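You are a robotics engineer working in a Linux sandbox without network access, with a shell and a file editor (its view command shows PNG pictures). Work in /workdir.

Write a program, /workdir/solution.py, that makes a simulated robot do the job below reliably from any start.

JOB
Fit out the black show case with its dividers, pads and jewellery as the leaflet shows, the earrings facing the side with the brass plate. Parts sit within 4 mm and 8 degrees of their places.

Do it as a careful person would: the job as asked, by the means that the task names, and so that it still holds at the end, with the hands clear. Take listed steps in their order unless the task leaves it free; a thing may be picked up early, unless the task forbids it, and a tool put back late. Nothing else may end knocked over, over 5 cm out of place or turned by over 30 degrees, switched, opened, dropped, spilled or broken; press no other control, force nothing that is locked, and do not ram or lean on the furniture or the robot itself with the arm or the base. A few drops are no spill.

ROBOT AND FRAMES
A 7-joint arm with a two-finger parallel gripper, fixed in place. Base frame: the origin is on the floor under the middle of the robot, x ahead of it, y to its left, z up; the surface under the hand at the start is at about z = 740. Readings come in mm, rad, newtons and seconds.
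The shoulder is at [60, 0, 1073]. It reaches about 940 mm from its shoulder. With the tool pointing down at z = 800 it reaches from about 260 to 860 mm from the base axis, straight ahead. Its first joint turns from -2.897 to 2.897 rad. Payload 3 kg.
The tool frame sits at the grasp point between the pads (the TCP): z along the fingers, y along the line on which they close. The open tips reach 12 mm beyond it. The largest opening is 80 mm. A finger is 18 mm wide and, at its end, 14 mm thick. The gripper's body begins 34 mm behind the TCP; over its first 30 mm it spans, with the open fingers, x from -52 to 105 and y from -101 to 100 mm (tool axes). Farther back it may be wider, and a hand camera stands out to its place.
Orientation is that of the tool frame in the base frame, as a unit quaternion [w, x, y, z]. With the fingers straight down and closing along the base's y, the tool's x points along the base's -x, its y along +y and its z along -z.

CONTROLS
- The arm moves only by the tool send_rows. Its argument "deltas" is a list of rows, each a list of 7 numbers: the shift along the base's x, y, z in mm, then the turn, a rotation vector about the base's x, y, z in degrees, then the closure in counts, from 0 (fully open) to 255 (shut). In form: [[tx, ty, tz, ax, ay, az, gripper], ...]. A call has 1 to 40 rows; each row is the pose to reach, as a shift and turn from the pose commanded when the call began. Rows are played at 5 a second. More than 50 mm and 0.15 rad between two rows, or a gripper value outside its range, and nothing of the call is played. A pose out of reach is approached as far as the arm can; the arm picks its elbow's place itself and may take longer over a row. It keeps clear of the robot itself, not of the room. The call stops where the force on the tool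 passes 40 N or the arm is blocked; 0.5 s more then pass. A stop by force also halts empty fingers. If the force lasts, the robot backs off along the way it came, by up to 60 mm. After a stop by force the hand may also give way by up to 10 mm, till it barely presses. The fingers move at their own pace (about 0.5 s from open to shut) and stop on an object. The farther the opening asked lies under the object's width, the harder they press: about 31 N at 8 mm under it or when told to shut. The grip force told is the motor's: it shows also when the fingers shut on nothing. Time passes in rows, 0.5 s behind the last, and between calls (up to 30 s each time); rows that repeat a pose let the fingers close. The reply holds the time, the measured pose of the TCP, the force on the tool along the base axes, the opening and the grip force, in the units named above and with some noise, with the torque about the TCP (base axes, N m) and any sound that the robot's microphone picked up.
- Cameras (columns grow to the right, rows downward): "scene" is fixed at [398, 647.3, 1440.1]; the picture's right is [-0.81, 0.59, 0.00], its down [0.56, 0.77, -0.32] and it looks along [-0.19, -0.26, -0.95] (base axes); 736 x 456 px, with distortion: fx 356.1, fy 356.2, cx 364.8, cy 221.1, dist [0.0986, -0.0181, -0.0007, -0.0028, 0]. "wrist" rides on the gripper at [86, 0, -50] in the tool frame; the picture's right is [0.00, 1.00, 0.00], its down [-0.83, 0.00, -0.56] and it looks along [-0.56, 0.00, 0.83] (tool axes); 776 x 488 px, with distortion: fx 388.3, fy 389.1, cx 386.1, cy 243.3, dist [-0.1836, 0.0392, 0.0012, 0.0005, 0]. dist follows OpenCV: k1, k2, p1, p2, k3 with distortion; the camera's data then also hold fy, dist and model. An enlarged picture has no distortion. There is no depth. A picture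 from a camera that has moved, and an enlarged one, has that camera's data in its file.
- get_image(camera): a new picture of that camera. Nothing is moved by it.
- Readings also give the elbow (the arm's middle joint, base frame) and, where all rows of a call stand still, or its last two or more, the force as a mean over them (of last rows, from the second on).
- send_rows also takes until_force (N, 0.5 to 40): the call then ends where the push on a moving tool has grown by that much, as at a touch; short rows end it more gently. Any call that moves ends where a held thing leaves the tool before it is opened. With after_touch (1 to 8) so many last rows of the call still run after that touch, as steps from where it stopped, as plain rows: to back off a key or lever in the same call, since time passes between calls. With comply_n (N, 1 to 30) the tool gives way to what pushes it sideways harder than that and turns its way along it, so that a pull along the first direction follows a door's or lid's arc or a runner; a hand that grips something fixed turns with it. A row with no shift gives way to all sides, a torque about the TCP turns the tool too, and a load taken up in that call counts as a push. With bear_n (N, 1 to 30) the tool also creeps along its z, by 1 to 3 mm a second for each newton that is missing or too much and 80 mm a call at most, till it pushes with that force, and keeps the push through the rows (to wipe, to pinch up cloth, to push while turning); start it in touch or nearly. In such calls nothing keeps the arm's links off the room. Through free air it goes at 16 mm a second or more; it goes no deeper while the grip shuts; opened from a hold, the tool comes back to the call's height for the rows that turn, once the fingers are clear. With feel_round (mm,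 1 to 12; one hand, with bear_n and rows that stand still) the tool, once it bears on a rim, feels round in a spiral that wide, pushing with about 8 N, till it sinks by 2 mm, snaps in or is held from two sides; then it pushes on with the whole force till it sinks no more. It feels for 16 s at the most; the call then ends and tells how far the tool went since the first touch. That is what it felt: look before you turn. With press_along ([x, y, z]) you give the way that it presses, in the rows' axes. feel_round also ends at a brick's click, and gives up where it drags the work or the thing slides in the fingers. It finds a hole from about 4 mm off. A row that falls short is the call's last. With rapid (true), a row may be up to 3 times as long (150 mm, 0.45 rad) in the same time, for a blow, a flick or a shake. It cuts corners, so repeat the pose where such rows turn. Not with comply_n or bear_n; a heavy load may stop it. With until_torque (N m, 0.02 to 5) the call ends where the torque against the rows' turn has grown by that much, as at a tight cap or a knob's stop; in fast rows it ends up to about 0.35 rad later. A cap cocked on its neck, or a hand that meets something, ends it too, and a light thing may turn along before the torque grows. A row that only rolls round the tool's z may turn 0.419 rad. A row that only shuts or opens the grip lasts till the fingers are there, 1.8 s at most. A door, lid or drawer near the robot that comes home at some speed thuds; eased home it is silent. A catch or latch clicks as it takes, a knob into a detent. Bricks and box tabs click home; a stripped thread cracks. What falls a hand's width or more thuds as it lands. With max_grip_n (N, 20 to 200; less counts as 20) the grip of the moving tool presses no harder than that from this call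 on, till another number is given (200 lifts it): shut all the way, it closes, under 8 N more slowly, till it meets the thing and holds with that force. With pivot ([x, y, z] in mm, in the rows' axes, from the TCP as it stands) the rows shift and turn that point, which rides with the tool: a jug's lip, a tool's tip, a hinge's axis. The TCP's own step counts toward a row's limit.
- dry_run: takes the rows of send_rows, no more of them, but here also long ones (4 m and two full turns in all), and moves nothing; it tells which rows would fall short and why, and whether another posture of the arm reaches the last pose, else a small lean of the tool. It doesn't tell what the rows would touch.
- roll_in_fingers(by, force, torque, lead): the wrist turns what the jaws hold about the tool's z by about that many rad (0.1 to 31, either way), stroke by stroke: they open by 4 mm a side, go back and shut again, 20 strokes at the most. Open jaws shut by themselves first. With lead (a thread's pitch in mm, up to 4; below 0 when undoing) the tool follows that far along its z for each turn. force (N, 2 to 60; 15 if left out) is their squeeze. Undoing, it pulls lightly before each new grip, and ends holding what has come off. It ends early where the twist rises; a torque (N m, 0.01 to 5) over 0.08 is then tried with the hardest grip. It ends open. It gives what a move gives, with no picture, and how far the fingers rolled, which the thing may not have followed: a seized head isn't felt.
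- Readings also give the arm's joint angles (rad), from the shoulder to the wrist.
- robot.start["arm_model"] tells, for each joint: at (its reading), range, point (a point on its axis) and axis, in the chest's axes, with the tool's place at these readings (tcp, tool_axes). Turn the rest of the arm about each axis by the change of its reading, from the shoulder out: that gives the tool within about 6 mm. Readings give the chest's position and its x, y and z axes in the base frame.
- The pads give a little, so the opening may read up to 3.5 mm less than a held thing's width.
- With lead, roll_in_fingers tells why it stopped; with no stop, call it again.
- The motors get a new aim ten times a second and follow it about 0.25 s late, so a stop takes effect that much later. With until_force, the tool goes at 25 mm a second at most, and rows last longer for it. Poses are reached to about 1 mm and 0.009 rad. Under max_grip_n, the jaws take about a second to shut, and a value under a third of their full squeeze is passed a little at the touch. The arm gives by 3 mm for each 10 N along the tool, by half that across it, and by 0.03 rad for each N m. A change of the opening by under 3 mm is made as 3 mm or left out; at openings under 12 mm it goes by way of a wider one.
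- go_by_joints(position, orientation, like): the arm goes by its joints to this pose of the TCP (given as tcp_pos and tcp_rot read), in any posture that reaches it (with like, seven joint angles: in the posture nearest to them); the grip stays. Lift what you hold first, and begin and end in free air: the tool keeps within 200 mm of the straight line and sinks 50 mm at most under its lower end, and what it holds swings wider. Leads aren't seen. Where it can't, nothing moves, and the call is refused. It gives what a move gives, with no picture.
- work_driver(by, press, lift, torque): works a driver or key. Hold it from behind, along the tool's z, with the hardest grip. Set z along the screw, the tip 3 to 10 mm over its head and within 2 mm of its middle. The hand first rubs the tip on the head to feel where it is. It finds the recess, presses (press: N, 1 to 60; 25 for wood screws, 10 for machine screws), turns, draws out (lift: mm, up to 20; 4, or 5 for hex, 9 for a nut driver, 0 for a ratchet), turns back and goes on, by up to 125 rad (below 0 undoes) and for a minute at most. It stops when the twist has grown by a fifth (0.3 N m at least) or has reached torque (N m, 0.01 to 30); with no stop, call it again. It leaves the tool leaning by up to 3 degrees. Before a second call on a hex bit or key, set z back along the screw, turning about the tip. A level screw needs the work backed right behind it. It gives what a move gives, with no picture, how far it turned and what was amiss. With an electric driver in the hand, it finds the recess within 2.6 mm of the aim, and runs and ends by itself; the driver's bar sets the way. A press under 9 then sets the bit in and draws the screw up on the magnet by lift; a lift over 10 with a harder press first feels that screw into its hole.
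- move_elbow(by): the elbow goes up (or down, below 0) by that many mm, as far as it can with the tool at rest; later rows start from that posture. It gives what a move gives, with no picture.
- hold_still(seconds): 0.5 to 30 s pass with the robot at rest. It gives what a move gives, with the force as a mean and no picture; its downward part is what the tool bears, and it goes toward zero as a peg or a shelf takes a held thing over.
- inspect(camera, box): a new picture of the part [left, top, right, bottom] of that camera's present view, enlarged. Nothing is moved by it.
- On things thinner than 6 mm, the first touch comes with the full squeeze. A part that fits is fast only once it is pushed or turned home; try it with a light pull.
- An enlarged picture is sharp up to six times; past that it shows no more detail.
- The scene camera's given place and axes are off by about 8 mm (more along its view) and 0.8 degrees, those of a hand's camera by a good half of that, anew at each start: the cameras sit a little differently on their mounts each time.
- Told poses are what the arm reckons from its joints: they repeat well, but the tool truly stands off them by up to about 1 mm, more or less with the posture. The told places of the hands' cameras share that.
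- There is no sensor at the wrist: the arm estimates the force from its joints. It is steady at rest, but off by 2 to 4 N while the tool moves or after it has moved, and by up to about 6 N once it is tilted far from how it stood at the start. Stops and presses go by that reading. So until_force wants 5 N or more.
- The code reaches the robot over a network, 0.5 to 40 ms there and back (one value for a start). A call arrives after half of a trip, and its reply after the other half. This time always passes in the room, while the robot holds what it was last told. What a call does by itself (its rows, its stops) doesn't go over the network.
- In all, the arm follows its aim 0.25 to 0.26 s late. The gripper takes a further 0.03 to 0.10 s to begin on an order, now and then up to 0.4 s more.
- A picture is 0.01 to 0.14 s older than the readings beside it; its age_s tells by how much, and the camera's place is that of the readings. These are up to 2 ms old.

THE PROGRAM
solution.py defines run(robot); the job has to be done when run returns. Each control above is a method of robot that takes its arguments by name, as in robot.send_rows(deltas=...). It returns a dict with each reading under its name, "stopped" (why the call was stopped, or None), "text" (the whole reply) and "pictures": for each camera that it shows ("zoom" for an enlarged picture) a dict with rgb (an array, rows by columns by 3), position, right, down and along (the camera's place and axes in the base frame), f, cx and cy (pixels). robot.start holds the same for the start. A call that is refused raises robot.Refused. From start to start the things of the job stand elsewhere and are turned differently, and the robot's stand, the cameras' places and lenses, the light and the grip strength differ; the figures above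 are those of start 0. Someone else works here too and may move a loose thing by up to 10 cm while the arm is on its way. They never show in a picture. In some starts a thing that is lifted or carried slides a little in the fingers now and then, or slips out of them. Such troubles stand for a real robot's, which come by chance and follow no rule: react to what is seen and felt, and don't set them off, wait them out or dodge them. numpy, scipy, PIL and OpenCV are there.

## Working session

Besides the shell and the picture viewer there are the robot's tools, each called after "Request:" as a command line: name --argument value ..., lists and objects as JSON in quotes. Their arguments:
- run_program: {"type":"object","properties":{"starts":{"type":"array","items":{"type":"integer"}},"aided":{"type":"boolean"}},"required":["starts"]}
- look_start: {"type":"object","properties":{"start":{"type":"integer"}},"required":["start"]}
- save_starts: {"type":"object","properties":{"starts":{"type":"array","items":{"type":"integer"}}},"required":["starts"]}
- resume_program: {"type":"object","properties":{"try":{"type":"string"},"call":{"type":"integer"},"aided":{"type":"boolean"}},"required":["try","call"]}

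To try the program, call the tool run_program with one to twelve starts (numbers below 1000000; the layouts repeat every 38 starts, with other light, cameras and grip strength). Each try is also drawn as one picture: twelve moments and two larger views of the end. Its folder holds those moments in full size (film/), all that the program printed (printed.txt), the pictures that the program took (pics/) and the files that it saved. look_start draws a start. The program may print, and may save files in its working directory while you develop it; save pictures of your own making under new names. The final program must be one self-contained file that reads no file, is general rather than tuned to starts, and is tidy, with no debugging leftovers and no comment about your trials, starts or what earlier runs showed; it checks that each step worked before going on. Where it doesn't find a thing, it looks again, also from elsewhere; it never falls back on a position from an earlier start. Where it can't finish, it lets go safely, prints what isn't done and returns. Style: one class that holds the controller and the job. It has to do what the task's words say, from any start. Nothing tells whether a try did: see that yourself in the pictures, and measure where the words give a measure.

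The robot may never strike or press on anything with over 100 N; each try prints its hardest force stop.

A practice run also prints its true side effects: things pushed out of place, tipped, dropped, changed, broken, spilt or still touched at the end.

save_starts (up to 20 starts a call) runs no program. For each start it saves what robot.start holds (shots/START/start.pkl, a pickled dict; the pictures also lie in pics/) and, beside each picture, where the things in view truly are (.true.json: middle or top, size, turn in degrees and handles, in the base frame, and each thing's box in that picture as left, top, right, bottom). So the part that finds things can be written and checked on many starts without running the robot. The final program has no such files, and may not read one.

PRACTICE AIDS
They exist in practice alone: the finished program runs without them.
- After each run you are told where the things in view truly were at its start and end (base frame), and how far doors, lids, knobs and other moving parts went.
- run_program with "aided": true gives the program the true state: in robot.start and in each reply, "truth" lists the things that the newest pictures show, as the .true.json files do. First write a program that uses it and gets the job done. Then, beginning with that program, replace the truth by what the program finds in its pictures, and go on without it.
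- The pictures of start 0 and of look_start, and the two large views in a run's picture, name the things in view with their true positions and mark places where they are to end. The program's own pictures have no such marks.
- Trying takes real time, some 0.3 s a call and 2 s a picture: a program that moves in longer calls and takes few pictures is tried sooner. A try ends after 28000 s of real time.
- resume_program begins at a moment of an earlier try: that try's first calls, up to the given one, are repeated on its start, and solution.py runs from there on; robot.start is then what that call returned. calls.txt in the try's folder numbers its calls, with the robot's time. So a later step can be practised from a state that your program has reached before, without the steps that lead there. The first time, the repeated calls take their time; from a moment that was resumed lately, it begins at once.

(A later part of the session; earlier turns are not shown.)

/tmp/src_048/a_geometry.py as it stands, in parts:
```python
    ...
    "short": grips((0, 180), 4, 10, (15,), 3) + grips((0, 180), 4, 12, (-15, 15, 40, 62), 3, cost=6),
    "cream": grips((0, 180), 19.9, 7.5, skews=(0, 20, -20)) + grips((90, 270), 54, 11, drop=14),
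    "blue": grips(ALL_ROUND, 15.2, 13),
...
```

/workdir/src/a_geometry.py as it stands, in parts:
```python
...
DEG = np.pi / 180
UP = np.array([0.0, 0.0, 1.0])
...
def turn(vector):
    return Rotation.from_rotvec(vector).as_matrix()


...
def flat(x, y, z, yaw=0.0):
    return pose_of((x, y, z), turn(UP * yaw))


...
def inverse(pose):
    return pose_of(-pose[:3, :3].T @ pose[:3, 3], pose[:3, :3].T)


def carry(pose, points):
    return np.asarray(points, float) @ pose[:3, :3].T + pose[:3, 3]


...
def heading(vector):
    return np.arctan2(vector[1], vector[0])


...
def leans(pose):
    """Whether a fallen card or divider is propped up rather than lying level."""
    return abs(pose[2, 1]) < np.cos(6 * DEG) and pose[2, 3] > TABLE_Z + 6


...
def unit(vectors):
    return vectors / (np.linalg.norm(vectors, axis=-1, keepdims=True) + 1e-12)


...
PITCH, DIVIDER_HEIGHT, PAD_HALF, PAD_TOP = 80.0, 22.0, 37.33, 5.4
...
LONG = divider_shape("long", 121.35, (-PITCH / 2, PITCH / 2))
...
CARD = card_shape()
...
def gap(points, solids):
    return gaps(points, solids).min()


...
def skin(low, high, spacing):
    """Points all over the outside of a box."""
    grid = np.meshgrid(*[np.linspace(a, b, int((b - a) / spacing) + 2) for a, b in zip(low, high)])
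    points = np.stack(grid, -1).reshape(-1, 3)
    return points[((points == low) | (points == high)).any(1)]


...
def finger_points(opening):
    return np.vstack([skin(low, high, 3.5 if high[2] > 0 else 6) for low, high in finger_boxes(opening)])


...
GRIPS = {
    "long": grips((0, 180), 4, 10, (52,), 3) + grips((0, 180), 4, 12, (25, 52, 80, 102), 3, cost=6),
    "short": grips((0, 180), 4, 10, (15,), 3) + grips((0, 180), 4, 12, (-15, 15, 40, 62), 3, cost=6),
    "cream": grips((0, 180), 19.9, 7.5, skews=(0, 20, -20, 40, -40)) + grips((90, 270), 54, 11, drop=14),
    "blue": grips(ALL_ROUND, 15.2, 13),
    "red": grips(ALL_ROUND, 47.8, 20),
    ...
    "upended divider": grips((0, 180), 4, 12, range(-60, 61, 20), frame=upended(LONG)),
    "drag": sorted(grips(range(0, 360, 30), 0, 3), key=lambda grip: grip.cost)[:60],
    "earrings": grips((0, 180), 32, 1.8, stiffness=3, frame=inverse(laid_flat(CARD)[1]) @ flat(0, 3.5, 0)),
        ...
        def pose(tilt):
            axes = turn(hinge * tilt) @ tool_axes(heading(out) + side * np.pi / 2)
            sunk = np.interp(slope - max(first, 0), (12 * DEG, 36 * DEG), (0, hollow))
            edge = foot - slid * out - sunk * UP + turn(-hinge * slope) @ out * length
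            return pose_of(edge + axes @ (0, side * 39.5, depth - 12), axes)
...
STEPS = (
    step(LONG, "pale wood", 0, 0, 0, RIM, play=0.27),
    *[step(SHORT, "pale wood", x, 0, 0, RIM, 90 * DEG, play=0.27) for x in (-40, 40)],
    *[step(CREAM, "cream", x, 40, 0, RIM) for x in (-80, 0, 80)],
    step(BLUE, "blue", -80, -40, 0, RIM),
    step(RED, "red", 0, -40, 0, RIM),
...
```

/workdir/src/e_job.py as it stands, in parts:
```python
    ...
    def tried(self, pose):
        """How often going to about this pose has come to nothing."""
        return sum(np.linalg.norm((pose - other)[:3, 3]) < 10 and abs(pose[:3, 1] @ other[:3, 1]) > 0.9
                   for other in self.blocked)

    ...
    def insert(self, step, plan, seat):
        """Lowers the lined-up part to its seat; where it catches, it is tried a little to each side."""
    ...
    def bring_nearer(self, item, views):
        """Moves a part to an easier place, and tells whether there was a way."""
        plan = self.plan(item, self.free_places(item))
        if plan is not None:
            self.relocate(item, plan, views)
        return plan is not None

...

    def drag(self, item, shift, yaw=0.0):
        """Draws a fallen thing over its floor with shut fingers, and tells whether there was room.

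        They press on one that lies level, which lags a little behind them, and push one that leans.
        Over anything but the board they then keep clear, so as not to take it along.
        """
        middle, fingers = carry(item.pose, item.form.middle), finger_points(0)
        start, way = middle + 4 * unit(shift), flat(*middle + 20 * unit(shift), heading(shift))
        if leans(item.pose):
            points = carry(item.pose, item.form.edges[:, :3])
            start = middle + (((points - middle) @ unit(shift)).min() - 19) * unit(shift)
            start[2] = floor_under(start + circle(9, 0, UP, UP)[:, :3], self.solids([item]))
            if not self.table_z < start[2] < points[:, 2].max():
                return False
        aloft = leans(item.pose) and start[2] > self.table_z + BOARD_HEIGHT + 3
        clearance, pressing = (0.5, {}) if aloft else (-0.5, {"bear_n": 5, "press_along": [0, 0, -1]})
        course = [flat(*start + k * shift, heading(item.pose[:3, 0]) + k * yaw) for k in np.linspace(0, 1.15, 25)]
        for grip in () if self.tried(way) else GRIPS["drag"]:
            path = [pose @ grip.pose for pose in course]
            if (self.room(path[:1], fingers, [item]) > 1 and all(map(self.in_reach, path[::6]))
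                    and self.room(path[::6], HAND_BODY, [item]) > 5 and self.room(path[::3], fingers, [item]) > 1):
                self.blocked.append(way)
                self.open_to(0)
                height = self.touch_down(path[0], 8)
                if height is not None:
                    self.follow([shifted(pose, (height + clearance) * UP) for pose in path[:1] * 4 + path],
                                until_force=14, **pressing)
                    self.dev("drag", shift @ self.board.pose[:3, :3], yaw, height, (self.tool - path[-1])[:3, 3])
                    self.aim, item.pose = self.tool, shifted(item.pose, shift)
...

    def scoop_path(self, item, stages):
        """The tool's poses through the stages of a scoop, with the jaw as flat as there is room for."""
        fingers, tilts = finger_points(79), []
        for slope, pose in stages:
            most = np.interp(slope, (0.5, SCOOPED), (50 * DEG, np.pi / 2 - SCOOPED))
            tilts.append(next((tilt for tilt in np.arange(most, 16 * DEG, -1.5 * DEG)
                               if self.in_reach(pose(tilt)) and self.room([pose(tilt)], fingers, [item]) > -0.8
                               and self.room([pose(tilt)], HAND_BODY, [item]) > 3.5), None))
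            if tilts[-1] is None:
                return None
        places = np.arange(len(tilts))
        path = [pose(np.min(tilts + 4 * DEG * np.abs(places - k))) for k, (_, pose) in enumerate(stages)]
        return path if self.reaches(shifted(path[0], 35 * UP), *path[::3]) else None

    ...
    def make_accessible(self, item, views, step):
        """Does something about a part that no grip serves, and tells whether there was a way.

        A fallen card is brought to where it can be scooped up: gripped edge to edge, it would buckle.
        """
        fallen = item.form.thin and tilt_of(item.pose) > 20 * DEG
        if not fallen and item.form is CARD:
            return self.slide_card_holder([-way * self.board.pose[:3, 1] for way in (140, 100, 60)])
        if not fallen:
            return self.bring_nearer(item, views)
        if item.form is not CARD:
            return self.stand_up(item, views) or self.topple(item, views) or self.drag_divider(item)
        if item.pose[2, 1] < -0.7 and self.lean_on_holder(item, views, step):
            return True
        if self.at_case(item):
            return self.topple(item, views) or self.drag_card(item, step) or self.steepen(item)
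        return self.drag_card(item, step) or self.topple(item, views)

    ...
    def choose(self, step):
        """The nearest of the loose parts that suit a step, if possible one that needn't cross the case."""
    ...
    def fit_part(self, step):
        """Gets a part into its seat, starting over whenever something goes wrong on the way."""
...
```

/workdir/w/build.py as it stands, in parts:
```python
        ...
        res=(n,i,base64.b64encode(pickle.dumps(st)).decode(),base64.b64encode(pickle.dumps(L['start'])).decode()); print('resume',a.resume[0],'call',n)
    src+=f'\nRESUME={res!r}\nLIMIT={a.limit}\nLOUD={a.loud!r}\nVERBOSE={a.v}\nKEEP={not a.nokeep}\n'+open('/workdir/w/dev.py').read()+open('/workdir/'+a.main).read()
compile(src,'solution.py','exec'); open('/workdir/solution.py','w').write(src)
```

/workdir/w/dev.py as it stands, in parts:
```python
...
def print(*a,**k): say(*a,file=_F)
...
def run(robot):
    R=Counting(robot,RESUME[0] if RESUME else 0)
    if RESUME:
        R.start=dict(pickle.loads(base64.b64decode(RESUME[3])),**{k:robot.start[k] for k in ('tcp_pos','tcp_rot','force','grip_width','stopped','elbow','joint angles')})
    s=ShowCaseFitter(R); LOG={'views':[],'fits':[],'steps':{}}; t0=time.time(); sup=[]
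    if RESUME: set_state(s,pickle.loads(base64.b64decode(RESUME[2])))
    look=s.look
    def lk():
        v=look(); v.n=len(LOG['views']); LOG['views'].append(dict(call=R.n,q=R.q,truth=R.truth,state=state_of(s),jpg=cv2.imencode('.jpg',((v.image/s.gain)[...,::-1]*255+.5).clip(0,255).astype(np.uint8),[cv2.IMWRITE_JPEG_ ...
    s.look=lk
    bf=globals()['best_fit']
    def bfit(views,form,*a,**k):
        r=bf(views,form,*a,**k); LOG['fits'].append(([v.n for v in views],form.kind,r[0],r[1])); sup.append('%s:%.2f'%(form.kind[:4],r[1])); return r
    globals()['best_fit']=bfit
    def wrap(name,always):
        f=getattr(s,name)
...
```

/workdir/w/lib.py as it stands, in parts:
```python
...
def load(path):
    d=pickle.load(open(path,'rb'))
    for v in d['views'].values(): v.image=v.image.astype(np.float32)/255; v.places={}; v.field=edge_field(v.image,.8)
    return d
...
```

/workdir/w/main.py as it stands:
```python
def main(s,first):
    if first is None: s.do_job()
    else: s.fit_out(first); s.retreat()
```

```bash
cd /workdir; cat > w/edit.py <<'E'
def edit(p,*pairs):
    s=open(p).read()
    for old,new in pairs:
        assert s.count(old)==1,old; s=s.replace(old,new)
    open(p,'w').write(s)
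E
python - <<'E'
import sys; sys.path.insert(0,'w')
from edit import edit
edit('src/a_geometry.py',('skews=(0, 20, -20, 40, -40))','skews=(0, 20, -20))'),('key=lambda grip: grip.cost)[:60],','key=lambda grip: grip.cost),'))
edit('src/e_job.py',
('''    def drag(self, item, shift, yaw=0.0):
        """Draws a fallen thing over its floor with shut fingers, and tells whether there was room.

        They press on one that lies level, which lags a little behind them, and push one that leans.
        Over anything but the board they then keep clear, so as not to take it along.
        """
        middle, fingers = carry(item.pose, item.form.middle), finger_points(0)
        start, way = middle + 4 * unit(shift), flat(*middle + 20 * unit(shift), heading(shift))
        if leans(item.pose):
''','''    def drag(self, item, shift, yaw=0.0, by=None):
        """Draws a thing over its floor with shut fingers, by its middle or another point, if there is room.

        They press on one that lies level, which lags a little behind them, and push one that leans.
        Over anything but the board they then keep clear, so as not to take it along.
        """
        middle, fingers = carry(item.pose, item.form.middle if by is None else by), finger_points(0)
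        start, way = middle + 4 * unit(shift), flat(*middle + 20 * unit(shift), heading(shift))
        pushes = item.form.thin and leans(item.pose)
        if pushes:
'''),
('aloft = leans(item.pose) and start[2]','aloft = pushes and start[2]'),
('for grip in () if self.tried(way) else GRIPS["drag"]:','for grip in () if self.tried(way) else GRIPS["drag"][:60 if by is None else None]:'),
('''            if (self.room(path[:1], fingers, [item]) > 1 and all(map(self.in_reach, path[::6]))
''','''            if (all(map(self.in_reach, path[::6])) and self.room(path[:1], fingers, [item] * item.form.thin) > 1
'''),
('''    def scoop_path(self, item, stages):
''','''    def drag_pad(self, item):
        """Drags a pad towards the robot by a corner of its plate, and tells whether there was a way."""
        corners = sorted(product((-27, 27), (-27, 27), [PAD_TOP]),
                         key=lambda corner: np.linalg.norm(carry(item.pose, corner) - self.shoulder))
        points = carry(item.pose, skin((*-item.form.half, 4), (*item.form.half, item.form.height), 8))
        nearer, solids = heading(self.shoulder - item.pose[:3, 3]), self.solids([item])
        for length, way, corner in product((60, 30), (0, 30, -30, 60, -60), corners[:3]):
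            shift = turn(UP * (nearer + way * DEG)) @ (length, 0, 0)
            room = min(gap(points + k * shift, solids) for k in np.linspace(0, 1.2, 6))
            if room > min(gap(points, solids), 3) - 1 and self.drag(item, shift, by=corner):
                return True
        return False

    def scoop_path(self, item, stages):
'''),
('''            return self.bring_nearer(item, views)
        if item.form is not CARD:''','''            return self.bring_nearer(item, views) or item.form.half[0] == PAD_HALF and self.drag_pad(item)
        if item.form is not CARD:'''))
edit('w/dev.py',("    look=s.look\n","    if RESUME and np.linalg.norm((s.aim-s.tool)[:3,3])>3: s.aim=s.tool; s.grip=int(np.clip(round(255*(1-s.opening/80)),0,255))\n    look=s.look\n"))
E
grep -n "thin" src/a_geometry.py | head -3
cat > w/main_1.py <<'E'
def main(s,first):
    s.fit_part(STEPS[first])
E
cat > w/main_2.py <<'E'
def main(s,first):
    it=s.choose(STEPS[0]); it.pose=None; it.astray=True; it.last=np.array([328,192,751.])
    s.fit_part(STEPS[first])
E
cat > w/f.sh <<'E'
#!/bin/bash
d=${1:-$(ls -d runs/* | tail -1)}; sed -E 's/( [a-z]{3,4}:[0-9.]+)+//g; s/ +/ /g' $d/dev.txt | cut -c1-140 | grep -vE "^ (held|miss|pad|elbow) " | head -${2:-40}
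E
python w/build.py --limit 420 --main w/main_1.py --loud "take put_in plan check_seat bring_nearer drag_pad examine" --resume 049_start2001 5 --call 215
```

```text
91:    """A pose of the tool above this one, from which both jaws pass a thing alike."""
170:                           thin=half[1] < 3, solids=solids, edges=np.vstack(edges), cones=cones, turns=turns,
290:    """The slab that a thin shape makes when it lies, and the shape's pose in the slab's axes."""
resume 049_start2001 call 215
```

Request:
resume_program --try "048_start2001" --call 215 --aided false

```text
start 2001: the program ran to its end; ended at 485 s after 92 calls; force stops 0; side effects: none; picture: runs/050_start2001/film.png
truly, at the start (base frame, mm): black show case middle [506.0, 361.0, 764.0], turned -46.0 degrees; long divider middle [406.0, 263.0, 765.0], turned -46.0 degrees; short divider middle [381.0, 239.0, 765.0], turned -46.0 degrees; short divider middle [356.0, 214.0, 765.0], turned -46.0 degrees; cream slotted pad middle [399.0, 536.0, 758.0], turned -46.0 degrees; pink earring card middle [794.0, 132.0, 785.0], turned -46.0 degrees; cream slotted pad middle [408.0, 725.0, 749.0], turned 45.0 degrees; black earring card middle [675.0, 253.0, 785.0], turned -46.0 degrees; cream slotted pad middle [320.0, 459.0, 758.0], turned -46.0 degrees; teal earring card middle [735.0, 192.0, 785.0], turned -46.0 degrees; blue finger pad middle [283.0, 636.0, 770.0], turned -8.0 degrees; gold band ring middle [170.0, 558.0, 753.0], turned 157.0 degrees; narrow gold bangle middle [178.0, 422.0, 755.0], turned 99.0 degrees; blue finger pad middle [583.0, 148.0, 770.0], turned 178.0 degrees; silver band ring middle [458.0, 82.0, 753.0], turned -104.0 degrees; narrow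 silver bangle middle [511.0, 11.0, 754.0], turned 68.0 degrees
truly, at the end (base frame, mm): black show case middle [507.0, 361.0, 764.0], turned -46.0 degrees; long divider middle [507.0, 361.0, 766.0], turned -46.0 degrees; short divider middle [534.0, 333.0, 766.0], turned -136.0 degrees; short divider middle [479.0, 390.0, 766.0], turned -136.0 degrees; cream slotted pad middle [535.0, 389.0, 764.0], turned -46.0 degrees; pink earring card middle [794.0, 131.0, 785.0], turned -46.0 degrees; cream slotted pad middle [591.0, 332.0, 764.0], turned 134.0 degrees; black earring card middle [675.0, 253.0, 785.0], turned -46.0 degrees; cream slotted pad middle [479.0, 447.0, 764.0], turned -46.0 degrees; teal earring card middle [734.0, 192.0, 785.0], turned -46.0 degrees; blue finger pad middle [283.0, 636.0, 770.0], turned -8.0 degrees; gold band ring middle [170.0, 558.0, 753.0], turned 157.0 degrees; narrow gold bangle middle [178.0, 422.0, 755.0], turned 99.0 degrees; blue finger pad middle [583.0, 148.0, 770.0], turned 178.0 degrees; silver band ring middle [458.0, 82.0, 753.0], turned -104.0 degrees; narrow silver bangle middle [511.0, 11.0, 754.0], turned 68.0 degrees
seated 6 real 169
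```

```bash
cd /workdir; bash w/f.sh; python w/build.py --limit 330 --main w/main_2.py --loud "take put_in plan topple check_seat drag_divider stand_up bring_nearer push_upright examine" --resume 049_start2010 0 --call 168
```

```text
== step 5 cream/cream call 215 t 311 real 0
 refit cream 4 -> False v0
 examine cream -> [view5,view4] v5
 plan cream cream/cream -> None v5
 plan cream -> None v5
 bring_nearer cream -> False v5
 ! call 243 stopped in row 27: touch F [-1.0, 0.5, 0.4] open 0.0 at [421.0, 741.6, 759.8] 
 touch -1.88
 drag [ 17.9 -57.27 0.07] 0 -1.88 [ 0.05 0.5 -2.58]
 drag_pad cream -> True v5
 examine cream -> [view10,view9] v10
 plan cream cream/cream -> plan(c8.9 lean 8/8 yaw -44/44 open 66 drop14) v10
 take cream plan(c8.9 lean 8/8 yaw -44/44 open 66 drop14) -> True open 53.4 v11
 ! call 296 stopped in row 9: touch F [-0.3, 0.6, 0.0] open 53.7 at [591.8, 331.7, 800.4] 
 insert None 23.6
 ! call 297 stopped in row 6: touch F [-1.2, 0.4, -0.6] open 53.7 at [590.7, 330.7, 797.3] 
 insert None 20.5
 ! call 299 stopped in row 5: touch F [-1.3, 2.5, -0.9] open 53.4 at [590.9, 330.7, 796.3] 
 insert [0.8,0] 19.5
 ! call 301 stopped in row 4: touch F [-2.5, 1.0, -0.6] open 53.4 at [591.6, 331.1, 796.5] 
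 insert [-0.8,0] 19.7
 put_in cream/cream plan(c8.9 lean 8/8 yaw -44/44 open 66 drop14) -> True v18
 seat [-0.37 0.43 -0.41] 0.567 0.967
 check_seat cream cream/cream -> True v19
end t 485 real 169
resume 049_start2010 call 168
```

Request:
resume_program --try "048_start2010" --call 168 --aided false

```text
start 2010: the program ran to its end; ended at 710 s after 163 calls; force stops 0; side effects: none; picture: runs/051_start2010/film.png
truly, at the start (base frame, mm): black show case middle [550.0, 317.0, 764.0], turned -42.0 degrees; long divider middle [456.0, 214.0, 765.0], turned -42.0 degrees; short divider middle [432.0, 188.0, 765.0], turned -42.0 degrees; short divider middle [409.0, 162.0, 765.0], turned -42.0 degrees; cream slotted pad middle [449.0, 509.0, 758.0], turned 14.0 degrees; pink earring card middle [851.0, 106.0, 785.0], turned -42.0 degrees; cream slotted pad middle [369.0, 603.0, 758.0], turned 97.0 degrees; black earring card middle [725.0, 220.0, 785.0], turned -42.0 degrees; cream slotted pad middle [358.0, 404.0, 758.0], turned -42.0 degrees; teal earring card middle [788.0, 163.0, 785.0], turned -42.0 degrees; blue finger pad middle [294.0, 481.0, 770.0], turned -12.0 degrees; gold band ring middle [192.0, 449.0, 753.0], turned 131.0 degrees; narrow gold bangle middle [271.0, 314.0, 755.0], turned 180.0 degrees; blue finger pad middle [648.0, 100.0, 770.0], turned -13.0 degrees; silver band ring middle [637.0, -63.0, 753.0], turned 118.0 degrees; narrow silver bangle middle [557.0, -10.0, 754.0], turned 138.0 degrees
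truly, at the end (base frame, mm): black show case middle [550.0, 317.0, 764.0], turned -42.0 degrees; long divider middle [326.0, 190.0, 746.0], turned -42.0 degrees; short divider middle [432.0, 188.0, 765.0], turned -42.0 degrees; short divider middle [409.0, 162.0, 765.0], turned -42.0 degrees; cream slotted pad middle [449.0, 509.0, 758.0], turned 14.0 degrees; pink earring card middle [851.0, 106.0, 785.0], turned -42.0 degrees; cream slotted pad middle [369.0, 603.0, 758.0], turned 97.0 degrees; black earring card middle [725.0, 220.0, 785.0], turned -42.0 degrees; cream slotted pad middle [358.0, 404.0, 758.0], turned -42.0 degrees; teal earring card middle [788.0, 163.0, 785.0], turned -42.0 degrees; blue finger pad middle [294.0, 481.0, 770.0], turned -12.0 degrees; gold band ring middle [192.0, 449.0, 753.0], turned 131.0 degrees; narrow gold bangle middle [271.0, 314.0, 755.0], turned 180.0 degrees; blue finger pad middle [648.0, 100.0, 770.0], turned -13.0 degrees; silver band ring middle [637.0, -63.0, 753.0], turned 118.0 degrees; narrow silver bangle middle [557.0, -10.0, 754.0], turned 138.0 degrees
EXC RuntimeError('call limit')
seated 0 real 626
```

```bash
cd /workdir; bash w/f.sh; cp /tmp/final_048.py solution.py
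```

```text
== step 0 long/pale wood call 168 t 307 real 0
 refit pale wood long 7 -> False v4
 examine pale wood long -> [view9,view8] v9
 plan pale wood long long/pale wood -> None v9
 ! call 214 stopped in row 1: touch F [-0.8, -1.1, 3.6] open 49.6 at [310.9, 174.1, 752.0] 
 push_upright pale wood long P(331.9 197.1 738.3 y-42.22 t0.0) -> True v9
 stand_up pale wood long -> True v9
 refit pale wood long 7 -> False v11
 refit pale wood long 7 -> False v16
 examine pale wood long -> [view21,view20] v21
 plan pale wood long long/pale wood -> None v21
 ! call 268 stopped in row 9: touch F [-0.5, -1.0, 1.6] open 49.6 at [310.9, 173.6, 752.3] 
 ! call 269 stopped in row 1: touch F [-0.4, -1.0, 1.6] open 49.6 at [310.9, 173.7, 752.3] 
 push_upright pale wood long P(331.8 197.2 738.3 y-42.22 t0.0) -> True v21
 stand_up pale wood long -> True v21
 refit pale wood long 7 -> False v23
 examine pale wood long -> [view28,view27] v28
 plan pale wood long long/pale wood -> None v28
 plan pale wood long -> None v28
 plan pale wood long -> None v28
 plan pale wood long -> None v28
 plan pale wood long -> None v28
 plan pale wood long -> None v28
 plan pale wood long -> None v28
 plan pale wood long -> None v28
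 plan pale wood long -> None v28
 plan pale wood long -> None v28
 plan pale wood long -> None v28
 plan pale wood long -> None v28
 plan pale wood long -> None v28
 plan pale wood long -> None v28
 plan pale wood long -> None v28
 stand_up pale wood long -> False v28
 plan pale wood long -> None v28
 topple pale wood long -> False v28
 drag_divider pale wood long -> False v28
 refit pale wood long 7 -> False v30
 refit pale wood long 7 -> False v35
Traceback (most recent call last):
 File "solution.py", line 2137, in run
```

```bash
cd /workdir; sed -n '/    def resting/,/    def take_stock/p' src/d_find.py; sed -n '/    def right_way_up/,/    def right_way_round/p' src/d_find.py; sed -n '/    def set_case/,/    def sweep_for/p;/    def find_board/,/    def find_leaflet/p' src/d_find.py; OMP_NUM_THREADS=1 python - <<'E'
import sys; sys.path.insert(0,'/workdir/w')
from lib import *
L=pickle.load(open('runs/051_start2010/log.pkl','rb')); B=L['views'][0]['state']['poses'][1][0]; print('board',B[:3],'table',L['views'][0]['state']['table_z'])
seen={}
for v,k,p,s in L['fits']:
    if k=='long' and len(v)==2: seen.setdefault(tuple(v),[]).append((s,p))
for v,l in seen.items():
    s,p=max(l,key=lambda x:x[0]); print(v,len(l),'%.2f'%s,carry(p,LONG.middle),'zaxis',(inverse(B)@p)[:3,2])
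E
OMP_NUM_THREADS=1 python w/show.py 051_start2010 8,9,27,28 4 480
```

```text
    def resting(self, item, pose):
        """The ways a thing may lie near a pose: on the board, on the table, aslant on the step between
        the two or, if it is a stray, on top of something."""
        form, board = item.form, self.board.pose
        middle, yaw = carry(pose, form.middle), heading(pose[:3, 0])
        local = carry(inverse(board), middle)[:2]
        axis = (np.abs(local) - BOARD.half).argmax()
        beyond, outward = abs(local[axis]) - BOARD.half[axis], board[:3, axis] * np.sign(local[axis])
        radius = np.abs(outward @ turn(UP * yaw))[:2] @ form.half if form.turns else form.half[0]
        ways = [(BOARD_HEIGHT, 0.0)] * int(beyond < 8) + [(0.0, 0.0)] * int(beyond > radius - 8)
        if -8 < beyond < radius + 10:
            ways += [(BOARD_HEIGHT / k, np.arcsin(BOARD_HEIGHT / (k * radius))) for k in (1.25, 1.7)]
        if item.astray:
            under = floor_under(carry(pose, 0.8 * form.outline[:, :3]), self.solids([item, self.board]))
            ways += [(under - self.table_z, 0.0)] * int(under > self.table_z)
        poses = []
        for height, slope in ways:
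            axes = turn(np.cross(UP, outward) * slope) @ turn(UP * yaw)
            poses.append(pose_of((*(middle - axes @ form.middle)[:2], self.table_z + height), axes))
        return poses

    def squared(self, item, pose):
        """The pose near this one in which a divider or card lies flat, or stands, on what is under its middle."""
        form, axis = item.form, 1 if abs(pose[2, 1]) > 0.7 else 2
        side, middle = np.sign(pose[2, axis]), carry(pose, form.middle)
        axes = turn(swing(pose[:3, axis], side * UP)) @ pose[:3, :3]
        core = middle + 0.5 * (form.edges[:, :3] - form.middle) @ axes.T
        floor = max(self.table_z, floor_under(core, self.solids([item])))
        height = form.height / 2 if axis == 2 else form.half[1] + 3 * (form is CARD and side > 0)
        return pose_of((*middle[:2], floor + height) - axes @ form.middle, axes)

    def unrest(self, item, pose):
        """How far a thing at a pose would hang in the air or be sunk into something."""
        points = carry(pose, item.form.edges[:, :3] * (0.97, 1, 1))
        return abs(min(gap(points, self.solids([item])), points[:, 2].min() - self.table_z))

    def settle(self, item, pose, views, doubt):
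        """Fits a thing that lies within about doubt of a pose; the plainer way to lie is preferred."""
        form, blockers, fits = item.form, self.blockers(item), []

        def attempt(start, spread, draws, favour):
            fit, support = best_fit(views, form, [start], spread, (8, 4, 2), blockers, draws=draws)
            shown, whole = (sum(len(visible_edges(view, form, fit, solids)) for view in views)
                            for solids in (blockers, ()))
            favour -= 0.03 * np.clip(self.unrest(item, fit) - 2 - 2 * (form is CARD), 0, 6) if item.astray else 0
            fits.append((fit, support * min(1, shown / (0.4 * whole + 1)) + favour))

        if form.thin:
            attempt(pose, (doubt, doubt / 2, 1, 0.05, 0.005, doubt / 2 / form.half[0]), 2000, 0.0)
        if item.astray:
            levers = np.maximum(np.roll((*form.half, form.height / 2), 1), np.roll((*form.half, form.height / 2), 2))
            sways = np.minimum(1.5 * doubt / levers, 0.45) * (1, 1, 1 if form.turns else 1e-3)
            attempt(pose, (doubt, doubt, doubt, *sways), int(2500 * doubt), -0.05)
            pose = fits[-1][0] if fits[-1][1] > 0.4 else pose
        if form.thin and abs(pose[2, 1]) > 0.9:
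            spread = (doubt, 1.5 if form is CARD else 0.5, doubt, 0.004, 0.08, 0.004)
            attempt(self.squared(item, pose), spread, 3000, 0.03)
        if form.thin and item.astray and abs(pose[2, 2]) > 0.8:
            attempt(self.squared(item, pose), (doubt, doubt, 0.7, 0.08, 0.004, 0.05), 3000, 0.02)
        for start in [] if form.thin else self.resting(item, pose):
            spin, sway = min(doubt, 4) / form.half.max() if form.turns else 1e-3, 0.3 * tilt_of(start)
            if sway < 0.004:
                attempt(start, (doubt, doubt, 0.5, 0.004, 0.004, spin), 1000, 0.03)
            else:
                attempt(start, (doubt, doubt, 2, sway, sway, spin), 3000, 0.0)
        return max(fits, key=lambda fit: fit[1])

    def take_stock(self):
    def right_way_up(self, item, views):
        """Turns a divider's pose over if the pictures show its notches on the other side."""
        def contrast(pose):
            sights = [[colours_at([view], carry(pose, np.add([point], (x, 0, 0)))) for x in (0, -7, 7)]
                      for view, point in product(views, NOTCHES[item.form.kind])]
            return sum(np.linalg.norm(notch - (left + right) / 2) for notch, left, right in sights
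                       if len(notch) and len(left) and len(right)) * (2 + pose[2, 2])

        item.pose = max(item.pose, item.pose @ upended(item.form), key=contrast)

    def right_way_round(self, item, views):
    def set_case(self, pose):
        self.case.pose = flat(*pose[:2, 3], self.table_z + BOARD_HEIGHT, heading(pose[:3, 0]))
        for part in self.parts:
            if part.seat is not None:
                part.pose = self.case.pose @ part.seat

    def sweep_for_case(self):
    def find_board(self, item, views):
        places = [place for view in views
                  for place in search(view, BOARD, self.table_z, item.colour, 1, self.blockers(item))]
        pose, support = best_fit(views, BOARD, [pose for _, pose in places], (8, 8, 0.3, 0.001, 0.001, 0.02),
                                 (8, 4, 2), self.blockers(item), draws=500)
        return alike(BOARD, pose, flat(0, 0, 0, self.facing - np.pi / 2)) if support > 0.42 else None

    def find_leaflet(self, item, views):
board [[  0.74   0.67  -0.   505.54]
 [ -0.67   0.74  -0.   269.11]
 [ -0.     0.     1.   738.37]] table 738.444670849323
(4, 3) 2 0.51 [624.68 387.97 775.14] zaxis [-0.01  0.8   0.59]
(9, 8) 2 0.93 [325.33 189.9  745.36] zaxis [ 0.   -0.88 -0.47]
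(11, 10) 3 0.63 [337.35 202.09 752.58] zaxis [0.   0.1  0.99]
(16, 15) 3 0.74 [596.05 396.24 747.94] zaxis [ 0.  1. -0.]
(21, 20) 2 0.93 [325.36 190.19 745.06] zaxis [ 0.   -0.89 -0.46]
(23, 22) 3 0.62 [340.49 199.31 752.04] zaxis [-0.    0.09  1.  ]
(28, 27) 2 0.58 [620.76 390.45 775.2 ] zaxis [-0.03  0.81  0.59]
(30, 29) 3 0.62 [606.36 386.78 748.19] zaxis [-0.  1. -0.]
(35, 34) 3 0.49 [271.32 250.02 745.85] zaxis [ 0.01 -0.   -1.  ]
```

View /workdir/w/m.png

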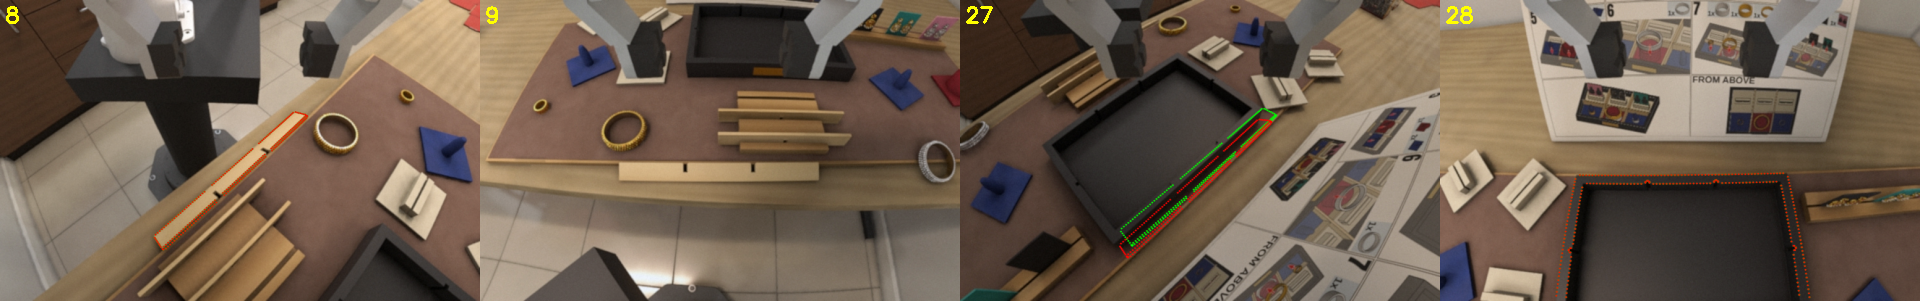

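```bash
cd /workdir && wc -l src/*.py && grep -n "def " src/e_job.py && ls runs 2>/dev/null | tail -5; ls
```

```text
   502 src/a_geometry.py
   260 src/b_vision.py
   219 src/c_arm.py
   415 src/d_find.py
   663 src/e_job.py
  2059 total
4:    def stance(self, item):
8:    def strain(self, pose):
16:    def squeeze(self, pose, opening, without):
24:    def tried(self, pose):
29:    def plan(self, item, goals, step=None, along=(), ways=None):
36:        def key(pose):
39:        def rated(rate, pose, *more):
45:        def widest(pose, span, plays, without):
78:    def take(self, item, plan, views):
99:    def got_hold(self, item, plan):
108:    def grips(self, plan):
112:    def is_there(self, item, view):
116:    def let_go(self, opening):
123:    def divider_slide(self, view):
131:    def refit_held(self, view):
152:    def refit_base(self, view, step):
166:    def line_up(self, step, spin):
198:    def insert(self, step, plan, seat):
200:        def height():
222:    def put_in(self, step, plan):
234:    def put_down(self, plan, pose):
247:    def check_seat(self, item, step):
276:    def slide_card_holder(self, shifts):
300:    def is_clear(self, item, pose, along=(), margin=8):
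305:    def free_places(self, item, margin=8):
311:    def bring_nearer(self, item, views):
318:    def relocate(self, item, plan, views):
327:    def front_edge(self, along):
331:    def pusher(self, item, place):
333:        def cost(pose):
340:    def push_upright(self, item, place):
353:    def stand_up(self, item, views):
373:    def touch_down(self, pose, most=4.0):
386:    def drag(self, item, shift, yaw=0.0, by=None):
423:    def drag_towards(self, item, targets, heads=None):
444:    def drag_pad(self, item):
457:    def scoop_path(self, item, stages):
471:    def plan_scoop(self, item, pose, goals, step=None, ways=GRIPS["card"]):
485:    def scoop(self, item, plan):
498:    def topple(self, item, views):
510:    def lean_on_holder(self, item, views, step):
525:    def steepen(self, item):
533:    def drag_card(self, item, step):
546:    def drag_divider(self, item):
556:    def make_accessible(self, item, views, step):
576:    def choose(self, step):
578:        def distance(part):
586:    def goals(self, step):
590:    def fit_part(self, step):
611:    def prepare(self):
623:    def seated(self, step):
628:    def look_over(self, steps):
633:    def fit_out(self, first=0):
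645:    def do_job(self):
662:def run(robot):
049_start2001
049_start2010
049_start2019
050_start2001
051_start2010
pics
runs
shots
solution.py
src
start0
w
```

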